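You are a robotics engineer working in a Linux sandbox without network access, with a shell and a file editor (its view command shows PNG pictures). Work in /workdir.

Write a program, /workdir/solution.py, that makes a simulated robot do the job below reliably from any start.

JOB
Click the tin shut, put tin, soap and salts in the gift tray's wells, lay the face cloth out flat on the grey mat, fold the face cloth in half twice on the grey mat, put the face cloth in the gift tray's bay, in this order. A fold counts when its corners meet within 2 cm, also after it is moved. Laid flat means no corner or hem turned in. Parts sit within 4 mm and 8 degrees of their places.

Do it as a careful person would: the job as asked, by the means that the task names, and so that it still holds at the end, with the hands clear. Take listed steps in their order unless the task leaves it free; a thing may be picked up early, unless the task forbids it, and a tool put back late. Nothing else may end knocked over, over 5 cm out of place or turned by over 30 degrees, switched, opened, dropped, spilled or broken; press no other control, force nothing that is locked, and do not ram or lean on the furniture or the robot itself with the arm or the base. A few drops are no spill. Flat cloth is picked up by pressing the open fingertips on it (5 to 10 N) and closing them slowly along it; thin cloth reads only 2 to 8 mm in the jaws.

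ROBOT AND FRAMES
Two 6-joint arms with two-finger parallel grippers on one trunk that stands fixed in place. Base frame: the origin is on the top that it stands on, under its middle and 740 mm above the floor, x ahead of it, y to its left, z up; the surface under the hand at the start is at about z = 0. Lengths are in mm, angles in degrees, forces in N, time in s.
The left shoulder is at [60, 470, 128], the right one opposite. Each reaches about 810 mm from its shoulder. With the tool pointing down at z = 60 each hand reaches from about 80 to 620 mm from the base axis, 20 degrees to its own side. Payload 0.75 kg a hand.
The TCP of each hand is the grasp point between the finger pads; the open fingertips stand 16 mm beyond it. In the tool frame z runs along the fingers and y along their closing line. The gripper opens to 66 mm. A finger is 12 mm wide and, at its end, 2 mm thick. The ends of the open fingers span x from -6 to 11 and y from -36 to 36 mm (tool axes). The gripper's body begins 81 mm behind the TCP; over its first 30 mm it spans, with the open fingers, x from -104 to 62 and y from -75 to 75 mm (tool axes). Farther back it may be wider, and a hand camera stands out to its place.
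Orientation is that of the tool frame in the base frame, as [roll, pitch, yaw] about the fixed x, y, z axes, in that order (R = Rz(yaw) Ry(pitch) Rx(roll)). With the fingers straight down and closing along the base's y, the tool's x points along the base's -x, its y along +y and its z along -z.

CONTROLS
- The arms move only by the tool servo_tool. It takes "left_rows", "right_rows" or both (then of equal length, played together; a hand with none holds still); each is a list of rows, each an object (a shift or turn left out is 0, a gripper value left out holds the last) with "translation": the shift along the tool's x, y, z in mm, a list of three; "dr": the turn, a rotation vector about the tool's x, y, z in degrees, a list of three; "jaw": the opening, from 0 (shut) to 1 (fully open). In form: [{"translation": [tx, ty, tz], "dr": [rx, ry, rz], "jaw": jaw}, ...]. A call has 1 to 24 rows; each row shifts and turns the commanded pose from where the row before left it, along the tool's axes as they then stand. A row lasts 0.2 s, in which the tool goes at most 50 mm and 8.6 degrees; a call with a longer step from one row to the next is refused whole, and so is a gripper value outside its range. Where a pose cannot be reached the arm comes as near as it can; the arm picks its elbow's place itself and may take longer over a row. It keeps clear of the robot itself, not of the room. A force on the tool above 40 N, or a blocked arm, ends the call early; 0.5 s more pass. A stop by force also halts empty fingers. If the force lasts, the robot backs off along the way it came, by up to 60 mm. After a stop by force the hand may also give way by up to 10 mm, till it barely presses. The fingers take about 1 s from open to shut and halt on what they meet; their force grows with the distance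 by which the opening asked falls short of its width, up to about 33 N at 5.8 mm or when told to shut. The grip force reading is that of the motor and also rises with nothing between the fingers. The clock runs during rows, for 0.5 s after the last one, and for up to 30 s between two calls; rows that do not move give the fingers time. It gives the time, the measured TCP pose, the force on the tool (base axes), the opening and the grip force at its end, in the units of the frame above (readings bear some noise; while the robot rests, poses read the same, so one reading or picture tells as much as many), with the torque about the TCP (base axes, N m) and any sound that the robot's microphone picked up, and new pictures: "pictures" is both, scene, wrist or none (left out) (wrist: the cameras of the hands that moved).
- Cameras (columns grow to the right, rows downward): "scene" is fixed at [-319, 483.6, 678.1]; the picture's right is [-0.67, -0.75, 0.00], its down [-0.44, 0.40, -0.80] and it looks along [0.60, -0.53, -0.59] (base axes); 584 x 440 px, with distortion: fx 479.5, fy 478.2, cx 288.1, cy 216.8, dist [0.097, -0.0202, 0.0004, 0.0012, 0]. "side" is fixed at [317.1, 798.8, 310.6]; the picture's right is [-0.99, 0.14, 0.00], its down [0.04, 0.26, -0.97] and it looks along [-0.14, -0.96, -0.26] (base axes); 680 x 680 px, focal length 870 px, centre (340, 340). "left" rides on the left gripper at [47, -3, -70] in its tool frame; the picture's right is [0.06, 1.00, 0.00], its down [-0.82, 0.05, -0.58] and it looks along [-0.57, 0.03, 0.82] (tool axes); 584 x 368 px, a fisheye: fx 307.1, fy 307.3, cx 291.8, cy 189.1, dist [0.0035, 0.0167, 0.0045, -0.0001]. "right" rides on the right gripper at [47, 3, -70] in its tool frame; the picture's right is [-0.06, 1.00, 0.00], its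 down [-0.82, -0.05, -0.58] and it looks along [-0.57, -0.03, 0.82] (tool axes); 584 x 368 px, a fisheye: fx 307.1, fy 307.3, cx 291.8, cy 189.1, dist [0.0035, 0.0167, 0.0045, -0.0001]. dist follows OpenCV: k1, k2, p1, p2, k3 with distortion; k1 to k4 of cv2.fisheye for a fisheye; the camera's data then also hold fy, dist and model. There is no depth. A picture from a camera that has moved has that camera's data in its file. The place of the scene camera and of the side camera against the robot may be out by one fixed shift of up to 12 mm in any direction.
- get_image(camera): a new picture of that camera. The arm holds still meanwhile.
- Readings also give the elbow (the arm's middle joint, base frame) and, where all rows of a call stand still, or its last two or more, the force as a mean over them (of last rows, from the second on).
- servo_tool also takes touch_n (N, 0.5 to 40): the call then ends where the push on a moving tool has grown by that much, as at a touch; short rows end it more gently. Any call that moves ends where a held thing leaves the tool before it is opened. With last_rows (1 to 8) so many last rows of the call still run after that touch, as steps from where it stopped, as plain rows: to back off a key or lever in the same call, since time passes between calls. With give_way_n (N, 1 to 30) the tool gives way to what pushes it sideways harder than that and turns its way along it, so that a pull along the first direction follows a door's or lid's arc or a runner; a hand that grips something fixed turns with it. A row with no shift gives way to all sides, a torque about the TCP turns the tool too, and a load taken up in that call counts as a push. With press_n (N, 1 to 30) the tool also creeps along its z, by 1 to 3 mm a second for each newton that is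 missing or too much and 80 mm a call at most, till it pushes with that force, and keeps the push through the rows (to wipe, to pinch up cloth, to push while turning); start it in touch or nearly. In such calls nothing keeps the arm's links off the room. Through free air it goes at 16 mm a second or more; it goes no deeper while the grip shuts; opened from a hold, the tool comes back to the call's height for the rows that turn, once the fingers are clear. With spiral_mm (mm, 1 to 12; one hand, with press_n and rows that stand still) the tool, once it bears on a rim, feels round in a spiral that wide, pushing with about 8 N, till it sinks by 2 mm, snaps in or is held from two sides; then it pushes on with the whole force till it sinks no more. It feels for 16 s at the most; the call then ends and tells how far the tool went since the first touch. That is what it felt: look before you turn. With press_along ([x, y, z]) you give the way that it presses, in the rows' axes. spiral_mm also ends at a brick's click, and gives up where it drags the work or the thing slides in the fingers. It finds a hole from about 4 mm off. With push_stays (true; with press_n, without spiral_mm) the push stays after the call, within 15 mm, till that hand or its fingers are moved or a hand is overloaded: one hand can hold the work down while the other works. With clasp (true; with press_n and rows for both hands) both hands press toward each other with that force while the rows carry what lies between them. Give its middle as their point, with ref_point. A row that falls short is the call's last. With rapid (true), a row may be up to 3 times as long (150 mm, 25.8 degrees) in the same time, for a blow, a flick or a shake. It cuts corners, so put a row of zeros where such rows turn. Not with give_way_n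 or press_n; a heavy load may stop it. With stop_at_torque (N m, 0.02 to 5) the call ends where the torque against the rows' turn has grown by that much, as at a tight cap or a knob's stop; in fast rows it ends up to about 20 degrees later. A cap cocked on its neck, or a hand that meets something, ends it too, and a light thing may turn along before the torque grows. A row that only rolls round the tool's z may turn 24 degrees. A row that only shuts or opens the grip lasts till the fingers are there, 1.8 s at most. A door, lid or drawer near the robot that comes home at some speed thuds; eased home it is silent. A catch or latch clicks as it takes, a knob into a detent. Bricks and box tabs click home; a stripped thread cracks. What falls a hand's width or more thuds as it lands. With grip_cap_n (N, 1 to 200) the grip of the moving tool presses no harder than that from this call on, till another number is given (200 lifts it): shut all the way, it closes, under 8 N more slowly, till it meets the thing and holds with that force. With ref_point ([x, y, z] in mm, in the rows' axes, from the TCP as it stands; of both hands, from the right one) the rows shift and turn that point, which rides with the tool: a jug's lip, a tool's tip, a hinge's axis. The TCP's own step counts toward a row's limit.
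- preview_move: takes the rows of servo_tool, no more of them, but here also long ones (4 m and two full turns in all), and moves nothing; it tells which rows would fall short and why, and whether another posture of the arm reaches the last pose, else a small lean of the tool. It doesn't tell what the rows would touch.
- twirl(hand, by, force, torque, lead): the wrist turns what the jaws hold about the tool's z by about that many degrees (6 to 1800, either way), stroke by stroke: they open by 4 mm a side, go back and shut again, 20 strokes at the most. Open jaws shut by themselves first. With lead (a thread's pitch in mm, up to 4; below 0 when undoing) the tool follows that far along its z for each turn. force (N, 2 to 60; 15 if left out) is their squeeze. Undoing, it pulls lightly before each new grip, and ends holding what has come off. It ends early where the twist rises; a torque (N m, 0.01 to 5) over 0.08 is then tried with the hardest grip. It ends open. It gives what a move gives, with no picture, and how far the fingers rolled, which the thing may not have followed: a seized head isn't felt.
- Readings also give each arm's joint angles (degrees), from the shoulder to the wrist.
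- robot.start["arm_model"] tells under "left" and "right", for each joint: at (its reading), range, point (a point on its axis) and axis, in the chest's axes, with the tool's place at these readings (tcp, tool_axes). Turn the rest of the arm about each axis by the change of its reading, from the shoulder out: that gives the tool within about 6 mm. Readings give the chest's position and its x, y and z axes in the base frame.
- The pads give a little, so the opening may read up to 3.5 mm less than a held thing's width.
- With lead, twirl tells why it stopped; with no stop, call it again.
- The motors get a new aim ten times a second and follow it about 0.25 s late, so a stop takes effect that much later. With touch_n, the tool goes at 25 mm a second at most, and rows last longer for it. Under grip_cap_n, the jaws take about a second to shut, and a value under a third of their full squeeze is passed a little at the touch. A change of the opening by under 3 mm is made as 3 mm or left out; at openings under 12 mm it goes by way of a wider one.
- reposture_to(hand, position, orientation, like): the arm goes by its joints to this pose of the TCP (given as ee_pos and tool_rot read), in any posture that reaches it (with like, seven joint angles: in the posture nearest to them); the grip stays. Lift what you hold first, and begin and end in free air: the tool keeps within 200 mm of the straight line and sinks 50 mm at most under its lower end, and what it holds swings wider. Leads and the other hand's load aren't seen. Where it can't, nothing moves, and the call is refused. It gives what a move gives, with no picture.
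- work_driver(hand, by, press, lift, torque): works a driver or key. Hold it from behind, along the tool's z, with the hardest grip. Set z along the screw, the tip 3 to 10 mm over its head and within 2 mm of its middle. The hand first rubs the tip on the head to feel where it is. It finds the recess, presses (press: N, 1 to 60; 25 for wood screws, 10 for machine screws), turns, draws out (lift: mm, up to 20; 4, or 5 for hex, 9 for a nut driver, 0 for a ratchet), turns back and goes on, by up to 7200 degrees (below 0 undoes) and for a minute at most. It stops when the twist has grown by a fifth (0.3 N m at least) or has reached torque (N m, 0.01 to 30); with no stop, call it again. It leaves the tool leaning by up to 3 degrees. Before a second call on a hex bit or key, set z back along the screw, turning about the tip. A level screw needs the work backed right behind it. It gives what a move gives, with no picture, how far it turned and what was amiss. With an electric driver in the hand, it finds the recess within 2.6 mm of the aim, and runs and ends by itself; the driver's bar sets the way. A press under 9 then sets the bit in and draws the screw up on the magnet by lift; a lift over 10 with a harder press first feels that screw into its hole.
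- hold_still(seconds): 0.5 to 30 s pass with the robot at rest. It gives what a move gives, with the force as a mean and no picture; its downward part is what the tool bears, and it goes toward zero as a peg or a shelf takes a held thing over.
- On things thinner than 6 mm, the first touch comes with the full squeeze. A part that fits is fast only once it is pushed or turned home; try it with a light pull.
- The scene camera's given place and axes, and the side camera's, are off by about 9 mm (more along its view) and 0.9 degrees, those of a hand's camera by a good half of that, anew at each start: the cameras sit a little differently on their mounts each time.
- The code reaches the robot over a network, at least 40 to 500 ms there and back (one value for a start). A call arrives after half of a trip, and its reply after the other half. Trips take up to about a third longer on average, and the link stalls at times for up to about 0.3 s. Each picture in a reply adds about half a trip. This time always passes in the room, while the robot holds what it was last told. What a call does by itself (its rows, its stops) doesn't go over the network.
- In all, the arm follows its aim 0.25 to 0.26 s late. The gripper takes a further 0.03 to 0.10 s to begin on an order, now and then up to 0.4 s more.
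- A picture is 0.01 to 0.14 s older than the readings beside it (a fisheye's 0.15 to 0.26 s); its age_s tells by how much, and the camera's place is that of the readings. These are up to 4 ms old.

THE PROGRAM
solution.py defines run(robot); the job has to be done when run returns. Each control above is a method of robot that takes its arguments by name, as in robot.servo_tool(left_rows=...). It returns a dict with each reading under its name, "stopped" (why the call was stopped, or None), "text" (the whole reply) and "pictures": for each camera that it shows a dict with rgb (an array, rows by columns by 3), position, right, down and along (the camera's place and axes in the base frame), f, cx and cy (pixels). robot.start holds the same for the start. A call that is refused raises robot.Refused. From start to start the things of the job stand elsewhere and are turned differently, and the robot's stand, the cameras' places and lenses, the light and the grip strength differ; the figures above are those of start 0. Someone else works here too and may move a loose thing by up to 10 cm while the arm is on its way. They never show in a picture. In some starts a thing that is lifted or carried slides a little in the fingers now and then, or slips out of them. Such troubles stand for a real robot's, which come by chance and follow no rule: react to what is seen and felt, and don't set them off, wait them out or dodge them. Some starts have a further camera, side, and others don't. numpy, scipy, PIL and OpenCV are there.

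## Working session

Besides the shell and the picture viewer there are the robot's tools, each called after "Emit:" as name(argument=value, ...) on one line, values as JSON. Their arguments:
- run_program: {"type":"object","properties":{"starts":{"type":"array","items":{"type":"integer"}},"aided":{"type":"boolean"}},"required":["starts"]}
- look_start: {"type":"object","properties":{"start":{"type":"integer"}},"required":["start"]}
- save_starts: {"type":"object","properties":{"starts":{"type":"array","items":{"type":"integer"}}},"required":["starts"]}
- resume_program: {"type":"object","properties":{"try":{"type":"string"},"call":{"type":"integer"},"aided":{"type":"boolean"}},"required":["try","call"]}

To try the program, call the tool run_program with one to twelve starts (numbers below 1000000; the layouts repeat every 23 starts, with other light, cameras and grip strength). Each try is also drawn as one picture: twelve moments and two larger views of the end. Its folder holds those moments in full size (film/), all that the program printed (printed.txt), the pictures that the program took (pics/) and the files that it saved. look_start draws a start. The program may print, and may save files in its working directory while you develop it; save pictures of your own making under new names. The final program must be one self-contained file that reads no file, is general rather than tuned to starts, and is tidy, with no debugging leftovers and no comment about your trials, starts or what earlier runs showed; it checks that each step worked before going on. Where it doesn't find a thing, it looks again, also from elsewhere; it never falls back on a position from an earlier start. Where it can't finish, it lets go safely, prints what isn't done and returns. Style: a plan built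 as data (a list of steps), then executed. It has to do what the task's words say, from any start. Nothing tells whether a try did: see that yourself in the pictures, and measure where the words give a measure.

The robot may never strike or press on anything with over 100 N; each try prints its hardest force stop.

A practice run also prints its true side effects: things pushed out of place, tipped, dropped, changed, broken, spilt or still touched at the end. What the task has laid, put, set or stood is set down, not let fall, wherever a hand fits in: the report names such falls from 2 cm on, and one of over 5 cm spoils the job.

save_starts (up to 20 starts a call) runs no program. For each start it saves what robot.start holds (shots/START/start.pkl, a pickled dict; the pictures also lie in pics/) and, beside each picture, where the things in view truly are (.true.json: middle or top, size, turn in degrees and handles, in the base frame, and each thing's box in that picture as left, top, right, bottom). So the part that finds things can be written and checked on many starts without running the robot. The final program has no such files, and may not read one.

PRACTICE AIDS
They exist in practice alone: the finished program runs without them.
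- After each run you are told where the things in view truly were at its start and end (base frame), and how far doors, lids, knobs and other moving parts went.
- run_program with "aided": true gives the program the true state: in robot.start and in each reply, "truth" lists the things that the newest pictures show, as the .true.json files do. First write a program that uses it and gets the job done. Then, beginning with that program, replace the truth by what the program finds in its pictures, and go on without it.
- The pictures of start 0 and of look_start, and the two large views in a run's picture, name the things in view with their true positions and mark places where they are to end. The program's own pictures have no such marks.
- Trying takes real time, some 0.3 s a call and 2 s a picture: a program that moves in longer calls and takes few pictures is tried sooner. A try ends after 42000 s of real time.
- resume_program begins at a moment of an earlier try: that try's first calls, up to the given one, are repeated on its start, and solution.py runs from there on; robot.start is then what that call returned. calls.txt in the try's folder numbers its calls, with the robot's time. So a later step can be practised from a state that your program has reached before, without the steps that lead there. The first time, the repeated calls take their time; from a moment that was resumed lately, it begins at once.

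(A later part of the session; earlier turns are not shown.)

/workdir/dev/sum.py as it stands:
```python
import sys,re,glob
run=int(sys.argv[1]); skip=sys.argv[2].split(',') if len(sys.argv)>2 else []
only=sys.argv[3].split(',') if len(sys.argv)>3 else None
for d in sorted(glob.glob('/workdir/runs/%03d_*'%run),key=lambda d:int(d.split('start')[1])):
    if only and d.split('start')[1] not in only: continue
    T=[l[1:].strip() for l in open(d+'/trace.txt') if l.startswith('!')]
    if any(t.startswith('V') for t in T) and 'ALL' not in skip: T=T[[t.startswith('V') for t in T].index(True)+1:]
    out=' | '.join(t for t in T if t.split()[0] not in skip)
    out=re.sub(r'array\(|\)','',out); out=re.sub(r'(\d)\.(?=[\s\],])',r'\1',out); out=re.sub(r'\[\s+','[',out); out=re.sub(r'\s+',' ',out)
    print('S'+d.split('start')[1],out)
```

```bash
cd /workdir; python3 dev/t36.py 43:53,44:53 took,hang,laid,bay 4 1.0; cat dev/t36.py
```

```text
exec(open('/workdir/dev/lib.py').read())
# fixed-camera crops round the cloth at '!' tags: run:start,... tags cols scale [half]
ims=[];labs=[]; half=int(sys.argv[5]) if len(sys.argv)>5 else 110
for rs in sys.argv[1].split(','):
    run,s=rs.split(':'); d='/workdir/runs/%03d_start%s'%(int(run),s); L=load(d); n=0; marks=[]
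    for l in open(d+'/trace.txt'):
        if l.startswith('#'): n=int(l.split()[0][1:])
        if l.startswith('!'): marks.append((l[1:].split()[0],n))
    for tag in sys.argv[2].split(','):
        name,_,k=tag.partition(':')
        try: n=[n for t,n in marks if t==name][int(k or 0)]
        except IndexError: ims.append(np.zeros((300,400,3),np.uint8)); labs.append(rs+' -'); continue
        i=next(i for i in range(n,-1,-1) if L[i]['name']=='get_image'); o=L[i]['out']; pic=list(o['pictures'].values())[0]; c=Camera(pic)
        t=truth(o,'face cloth'); p=np.array(t['centre'],float) if t else np.array([200,-100,10.]); x,y=c.pixels(p); r=half*c.focal[0]/norm(p-c.place[:3,3])
        M=np.array([[200/r,0,200-x*200/r],[0,200/r,150-y*200/r]]); ims.append(cv2.warpAffine(bgr(c.rgb),M,(400,300),flags=cv2.INTER_CUBIC)); labs.append('%s #%d %s'%(rs,i,tag))
montage(ims,'/workdir/tmp/m1.png',int(sys.argv[3]),float(sys.argv[4]),labs)
```

View /workdir/tmp/m1.png

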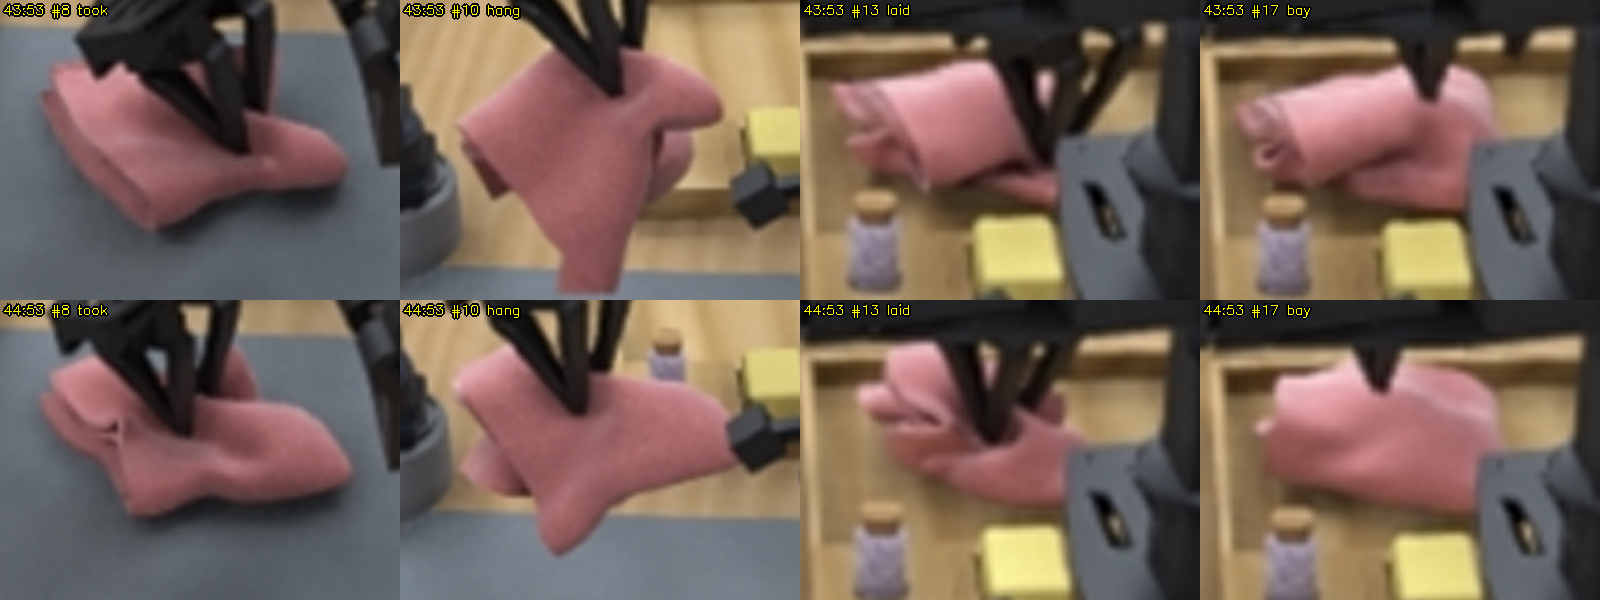

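Emit:
resume_program(try="042_start53", call=164, aided=true)

```text
start 53: the program ran to its end; ended at 404 s after 18 calls; force stops 0; side effects: none; picture: runs/045_start53/film.png
truly, at the start (base frame, mm): scrub tin middle [304.0, 177.0, 23.0], turned -175.0 degrees; soap bar middle [198.0, 263.0, 20.0], turned 177.0 degrees; bath salt tube middle [204.0, 167.0, 37.0], turned -175.0 degrees; tin lid middle [294.0, 274.0, 12.0], turned -175.0 degrees; face cloth middle [316.0, -575.0, 21.0], its own corners [[284.0, -648.0, 5.0], [366.0, -592.0, 3.0], [358.0, -439.0, 3.0], [211.0, -613.0, 5.0]], 34% lying open; grey mat top [185.0, -210.0, 0.0], turned 90.0 degrees; gift tray's bay top [250.0, 226.0, 6.0], turned -175.0 degrees; gift tray middle [253.0, 185.0, 12.0], turned -175.0 degrees
truly, at the end (base frame, mm): scrub tin middle [329.0, 85.0, 29.0], turned -179.0 degrees; soap bar middle [256.0, 78.0, 28.0], turned -175.0 degrees; bath salt tube middle [185.0, 74.0, 37.0], turned -176.0 degrees; tin lid middle [329.0, 85.0, 44.0], turned -175.0 degrees; face cloth middle [245.0, 225.0, 26.0], its own corners [[178.0, 254.0, 32.0], [172.0, 270.0, 21.0], [171.0, 267.0, 16.0], [164.0, 272.0, 11.0]], 22% lying open; grey mat top [185.0, -210.0, 0.0], turned 90.0 degrees; gift tray's bay top [250.0, 226.0, 6.0], turned -175.0 degrees; gift tray middle [253.0, 185.0, 12.0], turned -175.0 degrees; cotton bud pot middle [675.0, -480.0, 48.0], turned -75.0 degrees
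wall 412 s | ! V {'S': 53, 'kind': 'spine', 'r': 14, 'force': 8} <4:13 al[-6  5  3 -3] ac[ 5 -2  2 -6] z[21 16 10  5] top43> / ! grip [ 200. -194.    0.  -73.    8.  -26.] / !  took 12.6 [  2. -12.  14.] <4:16 al[-10   6   6  -2] ac[ 4 -1  2 -5] z[23 22 12  7] top48> / !  hang 12.6 <4:23 al[  8   6   0 -15] ac[ 4 -2 -1  0] z[116  95  88  64] top191> / !  laid 12.2 <4:28 al[-14   3   1  10] ac[ 7  1  0 -7] z[34 25 19 10] top60> / !  bay <4:23 al[-12   4   1   6] ac[ 7  1  0 -7] z[32 21 16 11] top58> [ 74. -84.]
```

Emit:
resume_program(try="042_start53", call=164, aided=true)

```text
start 53: the program ran to its end; ended at 367 s after 1 calls; force stops 0; side effects: none; picture: runs/046_start53/film.png
truly, at the start (base frame, mm): scrub tin middle [304.0, 177.0, 23.0], turned -175.0 degrees; soap bar middle [198.0, 263.0, 20.0], turned 177.0 degrees; bath salt tube middle [204.0, 167.0, 37.0], turned -175.0 degrees; tin lid middle [294.0, 274.0, 12.0], turned -175.0 degrees; face cloth middle [316.0, -575.0, 21.0], its own corners [[284.0, -648.0, 5.0], [366.0, -592.0, 3.0], [358.0, -439.0, 3.0], [211.0, -613.0, 5.0]], 34% lying open; grey mat top [185.0, -210.0, 0.0], turned 90.0 degrees; gift tray's bay top [250.0, 226.0, 6.0], turned -175.0 degrees; gift tray middle [253.0, 185.0, 12.0], turned -175.0 degrees
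truly, at the end (base frame, mm): scrub tin middle [329.0, 85.0, 29.0], turned -179.0 degrees; soap bar middle [256.0, 78.0, 28.0], turned -175.0 degrees; bath salt tube middle [185.0, 74.0, 37.0], turned -176.0 degrees; tin lid middle [329.0, 85.0, 44.0], turned -175.0 degrees; face cloth middle [187.0, -143.0, 13.0], its own corners [[112.0, -106.0, 21.0], [105.0, -95.0, 16.0], [109.0, -97.0, 10.0], [101.0, -103.0, 5.0]], 27% lying open; grey mat top [185.0, -210.0, 0.0], turned 90.0 degrees; gift tray's bay top [250.0, 226.0, 6.0], turned -175.0 degrees; gift tray middle [253.0, 185.0, 12.0], turned -175.0 degrees
wall 1 s | ! V {'S': 53, 'kind': 'spine', 'r': 20, 'force': 8, 'fin': 90, 'lean': 12, 'low': 16} <4:13 al[-6  5  3 -3] ac[ 5 -2  2 -6] z[21 16 10  5] top43> / ! unreachable left [ 198.7 -188.3    0.  -163.3    0.     0. ] / ! trouble the face cloth is out of the left hand's reach
```

```bash
cd /workdir
python3 dev/t36.py 45:53 took,hang,laid,bay 4 1.0; cat runs/045_start53/trace.txt | cut -c1-220 | tail -40
```

```text
#1 get_image scene
   cloth [[112, -106, 21], [105, -95, 16], [109, -97, 10], [101, -103, 5]] 0.27 43.0
! V {'S': 53, 'kind': 'spine', 'r': 14, 'force': 8} <4:13 al[-6  5  3 -3] ac[ 5 -2  2 -6] z[21 16 10  5] top43>
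#2 t372.4 w16 R [ 258.6 -361.5  235. ] F[ 1.  0. -1.] g0.0/26  
#3 t374.4 w19 R [ 279.  -428.4  233. ] F[-3. -1. -4.] g0.0/26  
! grip [ 200. -194.    0.  -73.    8.  -26.]
#4 t379.0 w27 L [ 205.5 -190.7   67. ] F[-4. 16.  0.] g66.0/0  
#5 t380.1 w30 L [ 204.5 -190.3   54.6] F[-4. 17. -1.] g66.0/0  
#6 t380.9 w34 L [ 206.2 -189.8   42.2] F[-4. 13. -0.] g66.0/0  
#7 t384.4 w80 L [ 207.9 -196.    35.1] F[-2. 10.  0.] g21.1/4  stopped in row 9 (left hand): the held thing left the tool; the commanded pose is now the measured one
#8 t387.3 w147 L [ 209.  -200.8   33.6] F[ 0. -2.  8.] g12.6/29  
#9 get_image scene
   cloth [[116, -127, 23], [111, -112, 22], [114, -112, 12], [107, -119, 7]] 0.23 48.0
!  took 12.6 [  2. -12.  14.] <4:16 al[-10   6   6  -2] ac[ 4 -1  2 -5] z[23 22 12  7] top48>
#10 t390.8 w222 L [ 185.9 -129.8  185.6] F[ 1. -4. -4.] g12.6/28  
#11 get_image scene
   cloth [[113, -89, 116], [107, -91, 95], [108, -97, 88], [109, -112, 64]] 0.15 191.0
!  hang 12.6 <4:23 al[  8   6   0 -15] ac[ 4 -2 -1  0] z[116  95  88  64] top191>
#12 t395.8 w300 L [237.6 289.4 211.4] F[ 4. -4.  2.] g12.2/28  
#13 t399.4 w357 L [253.2 167.   39.8] F[-4.  8.  2.] g12.2/27  
#14 get_image scene
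   cloth [[178, 248, 34], [172, 265, 25], [171, 263, 19], [164, 272, 10]] 0.21 60.0
!  laid 12.2 <4:28 al[-14   3   1  10] ac[ 7  1  0 -7] z[34 25 19 10] top60>
#15 t401.9 w394 L [251.6 164.4  39.7] F[-3.  6. -0.] g65.6/0  
#16 t403.1 w409 L [248.6 165.2  88.1] F[ 1. -1. -4.] g65.6/0  
#17 get_image scene
   cloth [[178, 254, 32], [172, 270, 21], [171, 267, 16], [164, 272, 11]] 0.22 58.0
#18 get_image scene
!  bay <4:23 al[-12   4   1   6] ac[ 7  1  0 -7] z[32 21 16 11] top58> [ 74. -84.]
```

View /workdir/runs/045_start53/film.png

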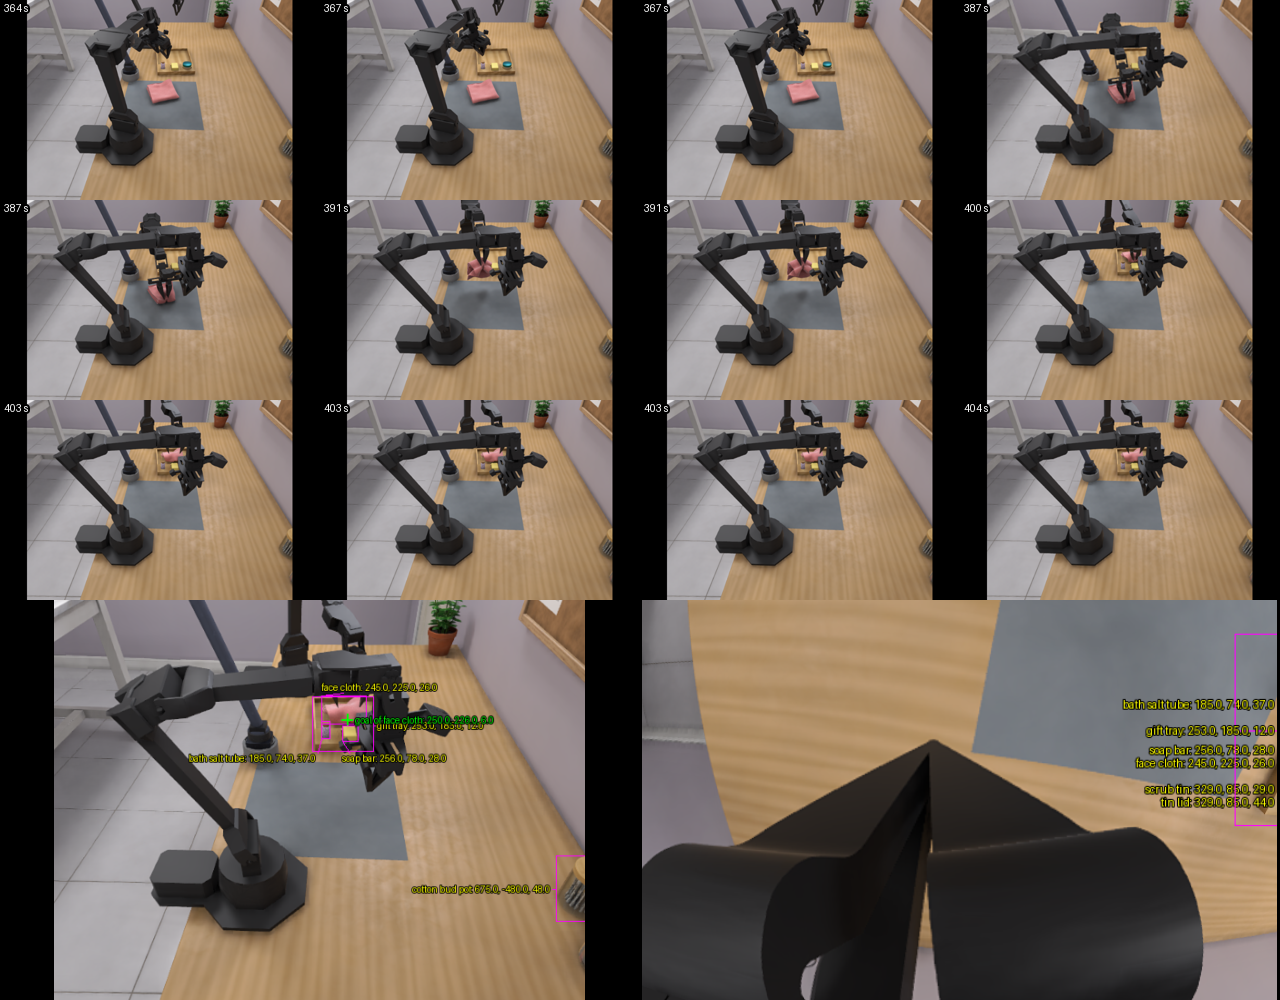

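View /workdir/tmp/m1.png

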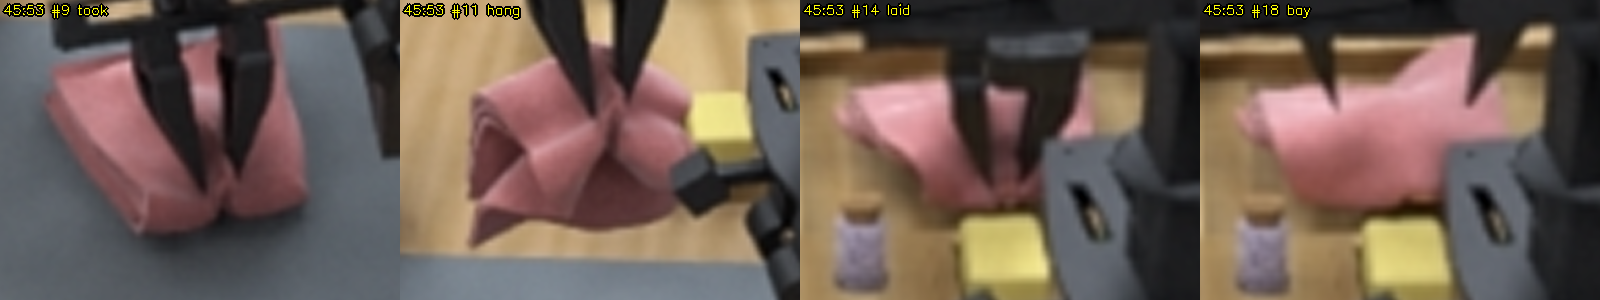

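```bash
cd /workdir; python3 dev/sum.py 42 corner,plan,took,taut,apex,down,open,skim,sheet,place,draw 2>/dev/null | cut -c1-1500 | head -40; ls sim; sed -n 1,30p sim/rep.py | cut -c1-200
```

```text
S46 trouble the lid could not be found
S47 sits the tin 0.97 [1.1 -0.2 1.8] 0.0 | sits the soap 0.97 [-0.2 1.1 2.1] 0.6 | sits the salts 0.93 [1.6 0.9 2.3] -0.0 | step lay the face cloth out flat 212 | done -9,-279,3 0,-269,17 -21,4,12 -13,-2,6 <0.52 [19 274 12 277]> | wiped -21,-286,3 -10,-279,15 48,-17,12 54,-26,6 <0.52 [18 269 12 271]> | strip [288 139 277 141] 4.7 | done -16,36,26 -3,28,18 -14,-16,13 -22,-22,7 <4:59 al[-2 11 -1 -8] ac[30 21 -22 -29] z[26 18 13 7] top58> | wiped -18,35,27 -3,29,18 -15,-16,13 -22,-22,7 <4:57 al[-4 12 -1 -8] ac[28 22 -22 -29] z[27 18 13 7] top58> | square [159 133 137 136] 6.7 | stack [-6.7 -1.3] <4:57 al[2 16 -5 -13] ac[28 20 -22 -26] z[27 18 13 7] top58> | hang 3.9 <0.14 [67 231 10 242]> | laid 3.8 <0.37 [157 252 10 259]> | bay <0.40 [156 257 12 254]> [-30 -67] | step have the gift tray where it stood 557
S49 sits the tin 0.98 [-1 0.3 0.8] 0.0 | again the soap | again the soap | again the soap | sits the soap 0.98 [-0.2 -1 2.4] 0.4 | sits the salts 0.92 [-3 -1.4 4.8] 0.0 | step lay the face cloth out flat 319 | done 3,-279,3 7,-273,13 -2,2,13 4,-2,7 <0.52 [12 275 9 277]> | wiped -11,-283,3 -7,-278,13 55,-14,13 60,-20,7 <0.52 [12 271 10 273]> | strip [286 139 279 141] 3.6 | done -38,-3,42 -13,-9,21 -7,-3,10 -12,-9,6 <4:31 al[-20 5 10 6] ac[3 -3 3 -3] z[42 21 10 6] top59> | wiped -22,-3,23 -13,-9,20 -8,-3,10 -12,-9,6 <4:14 al[-9 1 6 2] ac[3 -3 3 -3] z[23 20 10 6] top58> | square [140 136 145 143] 4.1 | stack [-1 -1.3] <4:14 al[-8 0 6 1] ac[5 -3 2 -3] z[23 20 10 6] top58> | hang 7.3 <4:17 al[2 2 6 -10] ac[6 -4 3 -5] z[246 241 230 226] top260>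 | laid 6.5 <4:15 al[-7 -1 8 1] ac[6 -4 4 -6] z[41 36 27 18] top57> | bay <4:19 al[-9 5 9 -5] ac[1 0 6 -7] z[50 40 32 17] top59> [-66 -114] | step have the gift tray where it stood 555
S51 sits the tin 0.97 [1.2 -0.4 2.3] 0.0 | sits the soap 0.98 [-0.1 1.8 2.1] -0.2 | sits the salts 0.94 [1.9 0.2 1.8] -0.0 | step lay the face cloth out flat 239 | done -10,-278,3 0,-269,13 -15,4,13 -6,0,8 <0.51 [17 273 11 278]> | wiped -11,-279,3 -2,-271,13 3,-2,14 9,-7,8 <0.52 [16 269 10 273]> | strip [285 138 281 141] 4.3 | done -22,23,25 -7,20,17 -16,-24,14 -20,-29,8 <4:52 al[-6 10 0 -4] ac[25 23 -22 -27] z[25 17 14 8] top55> | wiped -22,23,25 -7,20,17 -16,-24,14 -20,-29,8 <4:52 al[-6 10 0 -4] ac[25 23 -22 -27] z[25 17 14 8] top56> | square [159 133 139 135] 6.8 | stack [-5.5 -2.3] <4:52 al[-5 10 -1 -5] ac[26 22 -22 -26] z[25 17 14 8] top56> | hang 7.2 <4:56 al[-5 -9 19 -6] ac[22 20 -8 -34] z[239 207 223 41] top257> | laid 7.2 <0.26 [32 46 136 98]> | bay <0.28 [32 41 137 104]> [32 -20] | step have the gift tray where it stood 608
S52 sits the tin 0.97 [1 -1 1.8] -0.0 | sits the soap 0.97 [0.5 -1 0.4] 0.0 | sits the salts 0.94 [1.3 -1.4 2.2] 0.0 | step lay the face cloth out flat 228 | done -11,-274,3 4,-262,13 -22,10,15 -10,3,5 <0.52 [22 273 17 277]> | wiped -11,-274,3 4,-262,13 -8,5,16 2,-3,5 <0.51 [22 267 17 271]> | strip [288 142 276 140] 7.7 | done -18,23,25 -15,6,15 -7,10,10 -17,2,5 <4:21 al[-4 -1 7 -3] ac[13 -4 -1 -8] z[25 15 10 5] top55> | wiped -18,23,25 -15,6,15 -7,10,10 -17,2,5 <4:21 al[-4 -1 7 -3] ac[13 -4 -1 -8] z[25 15 10 5] top55> | square [145 138 146 141] 6.5 | stack [-1.7 0 ] <4:21 al[-6 0 8 -2] ac[12 -4 0 -8] z[25 15 10 5] top55> | hang 4.4 <4:55 al[13 5 -6 -11] ac[-25 -23 25 24] z[10 32 237 233] top256> | laid 4.2 <0.32 [13 217 7 224]> | bay <0.34 [13 217 13 222]> [41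 5] | step have the gift tray where it stood 575
S53 sits the tin 0.97 [0.3 -1.2 0.7] 0.0 | sits the soap 0.98 [-0.8 -0.6 2.3] 0.1 | sits the salts 0.93 [2.6 -2.2 6.1] 0.0 | step lay the face cloth out flat 197 | done -12,-282,3 -8,-276,13 -20,-2,15 -9,-4,6 <0.53 [13 274 14 278]> | wiped -26,-289,3 -20,-284,13 43,-19,15 53,-25,6 <0.52 [12 273 15 275]> | strip [285 141 283 141] 5.7 | done -23,13,21 -11,9,16 -14,12,10 -17,3,5 <4:13 al[-7 6 3 -1] ac[4 0 3 -6] z[21 16 10 5] top43> | wiped -23,13,21 -11,9,16 -14,12,10 -17,3,5 <4:13 al[-7 6 3 -1] ac[4 0 3 -6] z[21 16 10 5] top43> | square [138 135 147 142] 2.4 | stack [-2.8 -3.6] <4:13 al[-6 5 3 -3] ac[5 -2 2 -6] z[21 16 10 5] top43> | hang 10.5 <4:65 al[12 20 12 -44] ac[0 2 0 -2] z[235 222 211 48] top254> | laid 10.2 <0.23 [25 17 181 172]> | bay <0.24 [19 7 176 174]> [40 -65] | step have the gift tray where it stood 411
S54 sits the tin 0.98 [-0.1 1.2 1.1] -0.0 | sits the soap 0.97 [-1.4 1.4 2.3] 0.2 | sits the salts 0.94 [2.5 2.6 6.2] -0.0 | tray off [-0.4 159.7] 41.5 | tray off [-9.5 24.4] 41.5 | tray off [1.2 4 ] 41.3 | step lay the face cloth out flat 301 | done 0,-279,3 7,-272,13 -7,2,13 0,-1,6 <0.51 [14 275 10 278]> | wiped -18,-286,3 -10,-282,13 62,-19,13 68,-24,5 <0.52 [13 272 11 275]> | strip [287 139 278 144] 3.7 | done -35,2,42 -10,-6,20 -7,1,10 -10,-5,5 <4:28 al[-19 5 9 5] ac[4 -4 3 -3] z[42 20 10 5] top59> | wiped -21,0,22 -9,-6,17 -7,1,10 -10,-5,5 <4:14 al[-9 3 5 1] ac[2 -3 4 -2] z[22 17 10 5] top41> | square [138 139 143 143] 3.1 | stack [-0.7 0.4] <4:14 al[-8 2 6 1] ac[4 -4 2 -3] z[22 17 10 5] top41> | hang 9.6 <4:37 al[8 10 5 -24] ac[7 0 5 -12] z[228 211 196 37] top244> | laid 8.7 <0.23 [24 29 128 142]> | bay <0.25 [26 25 128 146]> [-40 -14] | step have the gift tray where it stood 554 | tray off [1.7 -155.7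] 41.3 | tray off [2.6 -24.6] 38.6 | tray off [-1.1 -5.6] 38.9
S55 sits the tin 0.97 [-1.3 0.1 0.5] 0.0 | sits the soap 0.97 [1 -0.9 2.1] 0.0 | sits the salts 0.92 [-1.8 -1.1 3.1] 0.0 | step lay the face cloth out flat 204 | done -5,-280,3 2,-272,17 -18,1,14 -5,-2,7 <0.52 [18 273 15 278]> | wiped -19,-287,3 -11,-280,16 48,-16,14 58,-22,7 <0.52 [16 271 14 275]> | strip [284 137 278 139] 4.8 | done -18,14,21 -6,6,17 -7,11,10 -12,-1,6 <4:16 al[-7 5 4 -2] ac[7 -2 3 -8] z[21 17 10 6] top46> | wiped -18,14,21 -6,6,17 -7,11,10 -12,-1,6 <4:16 al[-7 5 4 -2] ac[7 -2 3 -8] z[21 17 10 6] top46> | square [136 135 146 134] 4.2 | stack [-6.1 -2.2] <4:16 al[-6 4 4 -4] ac[8 -3 2 -8] z[21 17 10 6] top46> | hang 5.8 <0.16 [234 10 10 218]> | laid 5.5 <0.39 [52 263 11 229]> | bay <0.41 [52 262 10 221]> [22 22] | step have the gift tray where it stood 465
S57 sits the tin 0.97 [-1 -0.1 1.1] -0.0 | sits the soap 0.96 [-1 1.2 1.8] 0.4 | sits the salts 0.89 [-1.6 -0.1 3.1] 0.0 | step lay the face cloth out flat 196 | done -1,-277,3 1,-274,14 -9,-1,14 1,0,6 <0.52 [12 273 13 277]> | wiped -16,-280,3 -14,-278,16 50,-13,14 59,-15,6 <0.52 [13 273 12 276]> | strip [285 141 279 137] 2.7 | done -23,-4,29 -8,-1,22 -6,7,10 -7,-2,5 <4:20 al[-12 3 5 4] ac[-4 -1 7 -2] z[29 22 10 5] top50> | wiped -20,-4,21 -5,-1,19 -6,7,10 -6,-2,5 <4:18 al[-11 4 3 3] ac[-4 -1 7 -2] z[21 19 10 5] top49> | square [138 143 144 141] 5.3 | stack [0.6 -0.2] <4:18 al[-11 4 5 3] ac[-2 -2 6 -3] z[21 19 10 5] top49> | hang 10.8 <4:63 al[8 20 16 -42] ac[2 0 10 -10] z[226 222 211 46] top267> | laid 9.0 <0.19 [11 15 174 167]> | bay <0.29 [16 11 176 173]> [-38 -74] | step have the gift tray where it stood 415
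S58 sits the tin 0.98 [-1.6 0.1 0.2] 0.0 | sits the soap 0.98 [-0.1 -1.7 0.5] -0.3 | sits the salts 0.93 [-1.8 -1.5 3.6] 0.0 | step lay the face cloth out flat 186 | done 1,-278,3 3,-274,16 -9,0,13 -2,0,5 <0.52 [14 274 11 278]> | wiped -20,-286,3 -17,-283,17 55,-21,13 62,-23,5 <0.51 [15 271 11 275]> | strip [285 140 276 140] 3.3 | done -37,6,42 -14,-2,15 -6,5,10 -8,-2,5 <4:31 al[-21 3 10 9] ac[5 -4 3 -4] z[42 15 10 5] top59> | wiped -25,4,22 -13,-3,15 -6,5,10 -8,-2,5 <4:19 al[-12 0 7 6] ac[3 -4 4 -3] z[22 15 10 5] top39> | square [140 139 145 143] 4.1 | stack [-0.6 0.9] <4:19 al[-11 -1 8 5] ac[6 -4 2 -4] z[22 15 10 5] top39> | hang 10.0 <4:37 al[0 6 15 -21] ac[5 1 2 -8] z[228 224 211 30] top245> | laid 9.2 <0.23 [13 17 141 128]> | bay <0.25 [15 16 141 133]> [-35 -87] | step have the gift tray where it stood 439
S59 sits the tin 0.97 [-0.3 1.6 1.2] 0.0 | sits the soap 0.96 [-0.2 0.6 1.8] 0.3 | again the salts | sits the salts 0.92 [-0.8 1.6 1.9] -0.0 | step lay the face cloth out flat 211 | done 1,-277,3 10,-268,14 -12,6,15 1,1,5 <0.52 [17 275 17 278]> | wiped 0,-277,3 10,-269,14 4,2,15 13,-4,5 <0.52 [17 271 15 274]> | strip [285 139 276 141] 3.5 | done -12,17,22 0,10,17 -4,3,9 -10,-5,5 <4:22 al[-6 7 3 -4] ac[11 4 -3 -11] z[22 17 9 5] top46> | wiped -12,17,22 0,10,17 -4,3,9 -10,-5,5 <4:22 al[-6 7 3 -4] ac[11 4 -3 -11] z[22 17 9 5] top46> | square [140 144 145 134] 7.9 | stack [-3.4 1 ] <4:22 al[-6 7 3 -3] ac[11 4 -3 -11] z[22 17 9 5] top46> | hang 8.4 <4:69 al[5 12 8 -24] ac[16 18 6 -41] z[226 215 211 53] top253> | laid 7.9 <0.19 [21 22 159 154]> | bay <0.21 [15 6 159 157]> [-46 -12] | step have the gift tray where it stood 420
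S65 sits the tin 0.97 [0.5 -0.1 1.7] 0.0 | sits the soap 0.96 [-0 -0.6 2.3] -0.1 | sits the salts 0.93 [2.4 -0.8 3.8] 0.0 | step lay the face cloth out flat 237 | done -3,-278,3 6,-268,12 -13,5,15 -4,-1,5 <0.52 [16 274 15 277]> | wiped -22,-286,3 -11,-280,12 59,-18,15 64,-27,5 <0.52 [15 271 15 273]> | strip [283 138 278 138] 4.9 | done -23,10,21 -10,-1,19 -5,5,11 -13,-2,5 <4:19 al[-11 3 8 0] ac[7 -4 2 -5] z[21 19 11 5] top45> | wiped -23,9,21 -10,-1,19 -5,5,11 -13,-2,5 <4:18 al[-10 3 7 0] ac[7 -3 2 -5] z[21 19 11 5] top45> | square [140 135 146 140] 4.4 | stack [-2.4 1.4] <4:18 al[-8 2 8 -1] ac[9 -4 0 -5] z[21 19 11 5] top45> | hang 6.7 <0.16 [244 14 10 224]> | laid 6.7 <0.33 [252 14 12 253]> | bay <0.34 [250 16 18 253]> [-2 -3] | step have the gift tray where it stood 606
MUJOCO_LOG.TXT
a1.py
a2.py
a3.py
a4.py
rep.py
# my own rough stand-in for the cloth, to try fold paths
import mujoco, numpy as np, cv2, math, time, sys, pickle
from scipy.spatial.transform import Rotation
np.set_printoptions(suppress=True,linewidth=200,precision=1)
def turn(v): return cv2.Rodrigues(np.radians(np.asarray(v,float)))[0]
DOWN=np.diag([-1.,1,-1])
def rot(p): return turn([p[5],-p[4],0])@turn([0,0,p[3]])@DOWN
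def hand(n,x,csolref,imp):
    f=lambda s,k:f'''<body name="{n}{k}"><joint name="{n}{k}" type="slide" axis="0 {s} 0" range="0 .034" damping="4" armature=".05"/>
      <geom type="mesh" mesh="f{k}" mass=".0001" friction="2" contype="0" conaffinity="0" condim="3" priority="1" solref="{csolref}" solimp="{imp}"/></body>'''
    return f'''<body name="m{n}" mocap="true" pos="{x} 0 .5"/><body name="{n}" pos="{x} 0 .5" gravcomp="1"><freejoint/><inertial pos="0 0 0" mass="1" diaginertia=".01 .01 .01"/>{f(1,"a")}{f(-1,"b")}</
def finger(s):
    return ' '.join('%g %g %g'%(x/1e3,s*y/1e3,z/1e3) for z,w,t in((0,6,2),(-25,8,8),(-70,14,18)) for x in(-w,w) for y in(0,t))
class Sim:
    def __init__(s,N=11,young=3e3,thick=.003,mass=.03,mu=1.0,mu_mat=0.7,solref='0.01 1',dt=.002,csolref='0.006 1',damp=0.0005,imp=".9 .95 .002",cone="pyramidal",eimp=".9 .95 .001",ratio=1,it=60,clamp=
        s.N=N; sp=.28/(N-1)
        el=f'<elasticity young="{young}" poisson="0" thickness="{thick}" elastic2d="bend" damping="0"/>' if young else ''
        s.m=mujoco.MjModel.from_xml_string(f'''<mujoco><size memory="200M"/><option timestep="{dt}" solver="CG" iterations="{it}" tolerance="1e-6" integrator="Euler" jacobian="sparse" cone="{cone}" im
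        <asset><mesh name="fa" vertex="{finger(1)}"/><mesh name="fb" vertex="{finger(-1)}"/></asset>
        <worldbody><geom type="plane" size="1 1 .1" friction="{mu_mat}" contype="4" conaffinity="1" priority="1" solref="{csolref}" solimp="{imp}"/>
        {hand("L",.5,csolref,imp)}{hand("R",-.5,csolref,imp)}
        <flexcomp name="c" type="grid" count="{N} {N} 1" spacing="{sp} {sp} {sp}" pos="0 0 .003" radius=".003" dim="2" mass="{mass}">
        <edge equality="true" solref="{solref}" solimp="{eimp}"/><contact selfcollide="auto" internal="false" friction="{mu}" solref="{csolref}" solimp="{imp}" condim="3" contype="1" conaffinity="1"/>
        <equality><weld body1="L" body2="mL" solref=".025 1" solimp=".5 .5 .001"/><weld body1="R" body2="mR" solref=".025 1" solimp=".5 .5 .001"/>
        {"".join(f'<connect body1="{h}" body2="c_{i}" anchor="0 0 0" active="false" solref=".006 1" solimp=".95 .99 .001"/>' for h in "LR" for i in range(30))}<joint joint1="La" joint2="Lb" solref=".0
        <actuator>{"".join(f'<position joint="{j}" kp="600" forcerange="-{clamp} {clamp}"/>' for j in("La","Lb","Ra","Rb"))}</actuator></mujoco>''')
        s.m.dof_damping[16:]=damp; s.m.dof_armature[16:]=arm; mujoco.mj_setConst(s.m,mujoco.MjData(s.m))
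        s.d=mujoco.MjData(s.m); s.pose={'L':np.array([500.,0,500,0,0,0]),'R':np.array([-500.,0,500,0,0,0])}; s.gap={'L':64.,'R':64.}; s.film=[]
        for h in 'LR': s.put(h,s.pose[h],64)
    def aim(s,h,p,g):
```

```bash
cd /workdir; sed -n 1,291p src/a_base.py
```

```text
"""Pack the gift tray: shut the tin, fill the wells, then lay out, fold and pack the face cloth.

Both arms are first calibrated on the tray and the mat, as their own cameras see them. The left hand
handles the small parts. The cloth is rubbed flat, folded by turning its hems over, and carried by its
four corners.
"""

import copy
import math
from collections import namedtuple
from functools import partial
from itertools import islice, product

import cv2
import numpy as np
from scipy import ndimage
from scipy.optimize import least_squares
from scipy.spatial.transform import Rotation


class Trouble(Exception):
    """A step that could not be done."""


# ---------------------------------------------------------------- geometry

def turn(vector):
    """Rotation matrix of a rotation vector in degrees."""
    return cv2.Rodrigues(np.radians(np.asarray(vector, float)))[0]


def turn_of(matrix):
    return np.degrees(Rotation.from_matrix(matrix).as_rotvec())


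def frame(position, rotation=None):
    matrix = np.eye(4)
    matrix[:3, 3] = position
    if rotation is not None:
        matrix[:3, :3] = rotation
    return matrix


def flat_frame(x, y, yaw, z=0.0):
    return frame([x, y, z], turn([0, 0, yaw]))


def nudge(step):
    """The frame of a shift and a rotation vector, six numbers."""
    return frame(step[:3], turn(step[3:]))


def inverse(matrix):
    return frame(-matrix[:3, :3].T @ matrix[:3, 3], matrix[:3, :3].T)


def carry(matrix, points):
    return np.asarray(points, float) @ matrix[:3, :3].T + matrix[:3, 3]


def raised(points, z):
    points = np.asarray(points, float)[..., :2]
    return np.concatenate([points, np.full(points.shape[:-1] + (1,), float(z))], -1)


def norm(vector):
    return np.linalg.norm(vector, axis=-1)


def unit(vector):
    vector = np.asarray(vector, float)
    return vector / (norm(vector)[..., None] + 1e-12)


def bearing(vector):
    return math.degrees(math.atan2(vector[1], vector[0]))


def heading(angle):
    return np.array([math.cos(math.radians(angle)), math.sin(math.radians(angle))])


def across(vector):
    """The vector turned left by a right angle."""
    vector = np.asarray(vector, float)
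    return np.stack([-vector[..., 1], vector[..., 0]], -1)


def wrap(angle, period=360.0):
    return (angle + period / 2) % period - period / 2


def distance_to_leg(point, start, end):
    way = end - start
    return norm(start + way * np.clip((point - start) @ way / (way @ way + 1e-9), 0, 1) - point)


def outside_box(points, centre, size):
    """How far points lie outside a box; below 0 inside it."""
    return (np.abs(points[..., :2] - np.asarray(centre)) - np.asarray(size) / 2).max(-1)


# ---------------------------------------------------------------- cameras

class Camera:
    """A picture with its lens; `place` takes camera axes to the base frame."""

    def __init__(self, picture):
        axes = np.array([picture["right"], picture["down"], picture["along"]], float).T
        self.rgb = np.asarray(picture["rgb"])
        self.place = frame(picture["position"], Rotation.from_matrix(axes).as_matrix())
        self.focal = np.array([picture["f"], picture.get("fy", picture["f"])], float)
        self.centre = np.array([picture["cx"], picture["cy"]], float)
        self.dist = np.array(picture.get("dist", np.zeros(5)), float)
        self.fisheye = picture.get("model") == "fisheye"

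    def _stretch(self, angle):
        k, square = self.dist, angle * angle
        return 1 + square * (k[0] + square * (k[1] + square * (k[2] + square * k[3])))

    def project(self, local):
        """Pixels of points given in camera axes."""
        if self.fisheye:
            radius = np.hypot(local[..., 0], local[..., 1]) + 1e-9
            angle = np.arctan2(radius, local[..., 2])
            flat = local[..., :2] * (angle * self._stretch(angle) / radius)[..., None]
        else:
            k, depth = self.dist, np.maximum(local[..., 2], 1e-3)
            x, y = local[..., 0] / depth, local[..., 1] / depth
            square = np.minimum(x * x + y * y, 2.0)
            gain = 1 + square * (k[0] + square * (k[1] + square * k[4]))
            flat = np.stack([x * gain + 2 * k[2] * x * y + k[3] * (square + 2 * x * x),
                             y * gain + k[2] * (square + 2 * y * y) + 2 * k[3] * x * y], -1)
        return flat * self.focal + self.centre

    def pixels(self, points):
        return self.project(carry(inverse(self.place), points))

    def rays(self, pixels):
        """Unit rays of pixels, in camera axes."""
        pixels = np.asarray(pixels, float)
        flat = (pixels - self.centre) / self.focal
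        if self.fisheye:
            radius = norm(flat) + 1e-9
            angle = radius
            for _ in range(8):
                angle = radius / self._stretch(angle)
            return np.concatenate([flat * (np.sin(angle) / radius)[..., None], np.cos(angle)[..., None]], -1)
        rays = raised(flat, 1)
        for _ in range(6):
            rays[..., :2] += (pixels - self.project(rays)) / self.focal
        return unit(rays)

    def on_plane(self, pixels, z):
        """Where the pixels' rays meet the level plane at height z."""
        rays = self.rays(pixels) @ self.place[:3, :3].T
        return self.place[:3, 3] + rays * ((z - self.place[2, 3]) / np.minimum(rays[..., 2], -1e-3))[..., None]


# ---------------------------------------------------------------- arms

DOWN = np.diag([-1.0, 1.0, -1.0])
TIP = np.array([3.5, 0.0, 15.5])
FULL_GAP = 66.0
JOINTS = [0, 1, 3, 4, 5, 6]
JOINT_LAG = np.array([0.1, 0.52, 0.35, 0.07, 0.1, 0.06])


def stance(point, z, yaw, lean=(0.0, 0.0)):
    """A hand's pose: the point between the fingertips, the way its camera faces, and
    the level vector (degrees) by which the fingers point away from straight down."""
    return np.array([point[0], point[1], z, yaw, lean[0], lean[1]], float)


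def tool_frame(pose):
    rotation = turn([pose[5], -pose[4], 0]) @ turn([0, 0, pose[3]]) @ DOWN
    return frame(pose[:3] - rotation @ TIP, rotation)


def stance_of(tool, near):
    """The pose of a tool frame, with the equivalent of its yaw that is nearest to `near`."""
    fingers = tool[:3, 2]
    lean = unit(fingers[:2]) * math.degrees(math.atan2(norm(fingers[:2]), -fingers[2]))
    upright = turn([lean[1], -lean[0], 0]).T @ tool[:3, :3]
    tip = carry(tool, TIP)
    return stance(tip, tip[2], near + wrap(bearing(-upright[:, 0]) - near), lean)


def swung(pose, lean):
    """The pose with the fingers swung about their tips by a further lean."""
    rotation = turn([lean[1], -lean[0], 0]) @ tool_frame(pose)[:3, :3]
    return stance_of(frame(pose[:3] - rotation @ TIP, rotation), pose[3])


def shifted(pose, shift=(0.0, 0.0), up=0.0):
    return pose + np.array([shift[0], shift[1], up, 0, 0, 0])


class Arm:
    """One arm's kinematics, its readings and the joint offsets found by calibration."""

    def __init__(self, side, start):
        model = start["arm_model"][side]
        chest = frame(start["chest position"], np.array(start["chest axes"], float).T)
        self.side = side
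        self.zero = np.array(model["at"], float)[JOINTS]
        self.limits = np.array(model["range"], float)[JOINTS]
        self.points = carry(chest, np.array(model["point"])[JOINTS])
        self.axes = unit(np.array(model["axis"], float)[JOINTS]) @ chest[:3, :3].T
        self.home = chest @ frame(model["tcp"], Rotation.from_matrix(np.array(model["tool_axes"]).T).as_matrix())
        self.base = self.points[0, :2]
        self.span = norm(self.points[2] - self.points[1]) + norm(self.points[4] - self.points[2])
        self.hand_length = norm(self.home[:3, 3] - self.points[4])
        self.offsets = np.zeros(6)
        self.update(start)
        self.given_mount = inverse(self.read) @ Camera(start["pictures"][side]).place
        self.mount = self.given_mount
        self.goal = self.pose()
        self.aimed, self.drift = self.joints, np.zeros(6)

    def update(self, reply):
        side = self.side
        rotation = Rotation.from_euler("xyz", reply[side + "_tool_rot"], degrees=True).as_matrix()
        self.read = frame(reply[side + "_ee_pos"], rotation)
        self.joints = np.array(reply[side + "_joint angles"], float)[JOINTS]
        self.force = np.array(reply[side + "_ft_force"], float)
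        self.gap = float(reply[side + "_finger_gap"])
        self.grip = float(reply[side + "_grasp_force"])

    def chain(self, joints):
        """The tool's frame and each joint's axis and point at these joint angles."""
        moved, axes, points = np.eye(4), [], []
        for axis, point, angle in zip(self.axes, self.points, joints - self.zero):
            axes.append(moved[:3, :3] @ axis)
            points.append(carry(moved, point))
            rotation = turn(axis * angle)
            moved = moved @ frame(point - rotation @ point, rotation)
        return moved @ self.home, np.array(axes), np.array(points)

    def tool(self, joints):
        return self.chain(joints)[0]

    def solve(self, target, joints):
        """Joint angles for a tool frame, starting from `joints`, and the miss in mm."""
        for _ in range(40):
            now, axes, points = self.chain(joints)
            miss = np.r_[target[:3, 3] - now[:3, 3], 200 * np.radians(turn_of(target[:3, :3] @ now[:3, :3].T))]
            if norm(miss) < 0.02:
                break
            slope = np.r_[np.cross(axes, now[:3, 3] - points).T, 200 * axes.T]
            step = np.degrees(np.linalg.solve(slope.T @ slope + 25 * np.eye(6), slope.T @ miss))
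            joints = np.clip(joints + step * min(1.0, 20 / np.abs(step).max()), *self.limits.T)
        return joints, norm(miss)

    def correction(self, joints, offsets=None):
        """Takes a frame on the hand from where it is read to where it truly is."""
        offsets = self.offsets if offsets is None else offsets
        return self.tool(joints + offsets) @ inverse(self.tool(joints))

    def true_tool(self):
        return self.correction(self.joints) @ self.read

    def outward(self, point):
        """Bearing of a point from the arm's base."""
        return bearing(np.asarray(point[:2]) - self.base)

    def facing(self, point, yaw, period=360.0):
        """The equivalent of `yaw` that turns the wrist least at that point."""
        ahead = self.outward(point)
        return ahead + wrap(yaw - ahead, period)

    def pose(self):
        tool = self.true_tool()
        return stance_of(tool, self.outward(carry(tool, TIP)))

    def posture(self, pose):
        """Joint angles for a pose, elbow up and wrist unflipped, and the miss in mm."""
        joints = self.zero.copy()
        swing = self.outward(pose) - self.outward(self.home[:3, 3])
        joints[0] += swing * self.axes[0, 2]
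        joints[5] += (pose[3] - swing - bearing(-self.home[:3, 0])) * self.axes[5, 2]
        return self.solve(tool_frame(pose), np.clip(joints, *self.limits.T))

    def reaches(self, pose):
        """Whether the pose is within reach, with room at the joints' ends."""
        wrist = carry(tool_frame(pose), [0, 0, -self.hand_length])
        if norm(wrist - self.points[1]) > self.span - 12 or abs(pose[3] - self.outward(pose)) > 175:
            return False
        joints, miss = self.posture(pose)
        room = np.minimum(joints - self.limits[:, 0], self.limits[:, 1] - joints)
        return bool(miss < 0.5 and room.min() > 6 and joints[4] > 12)
```

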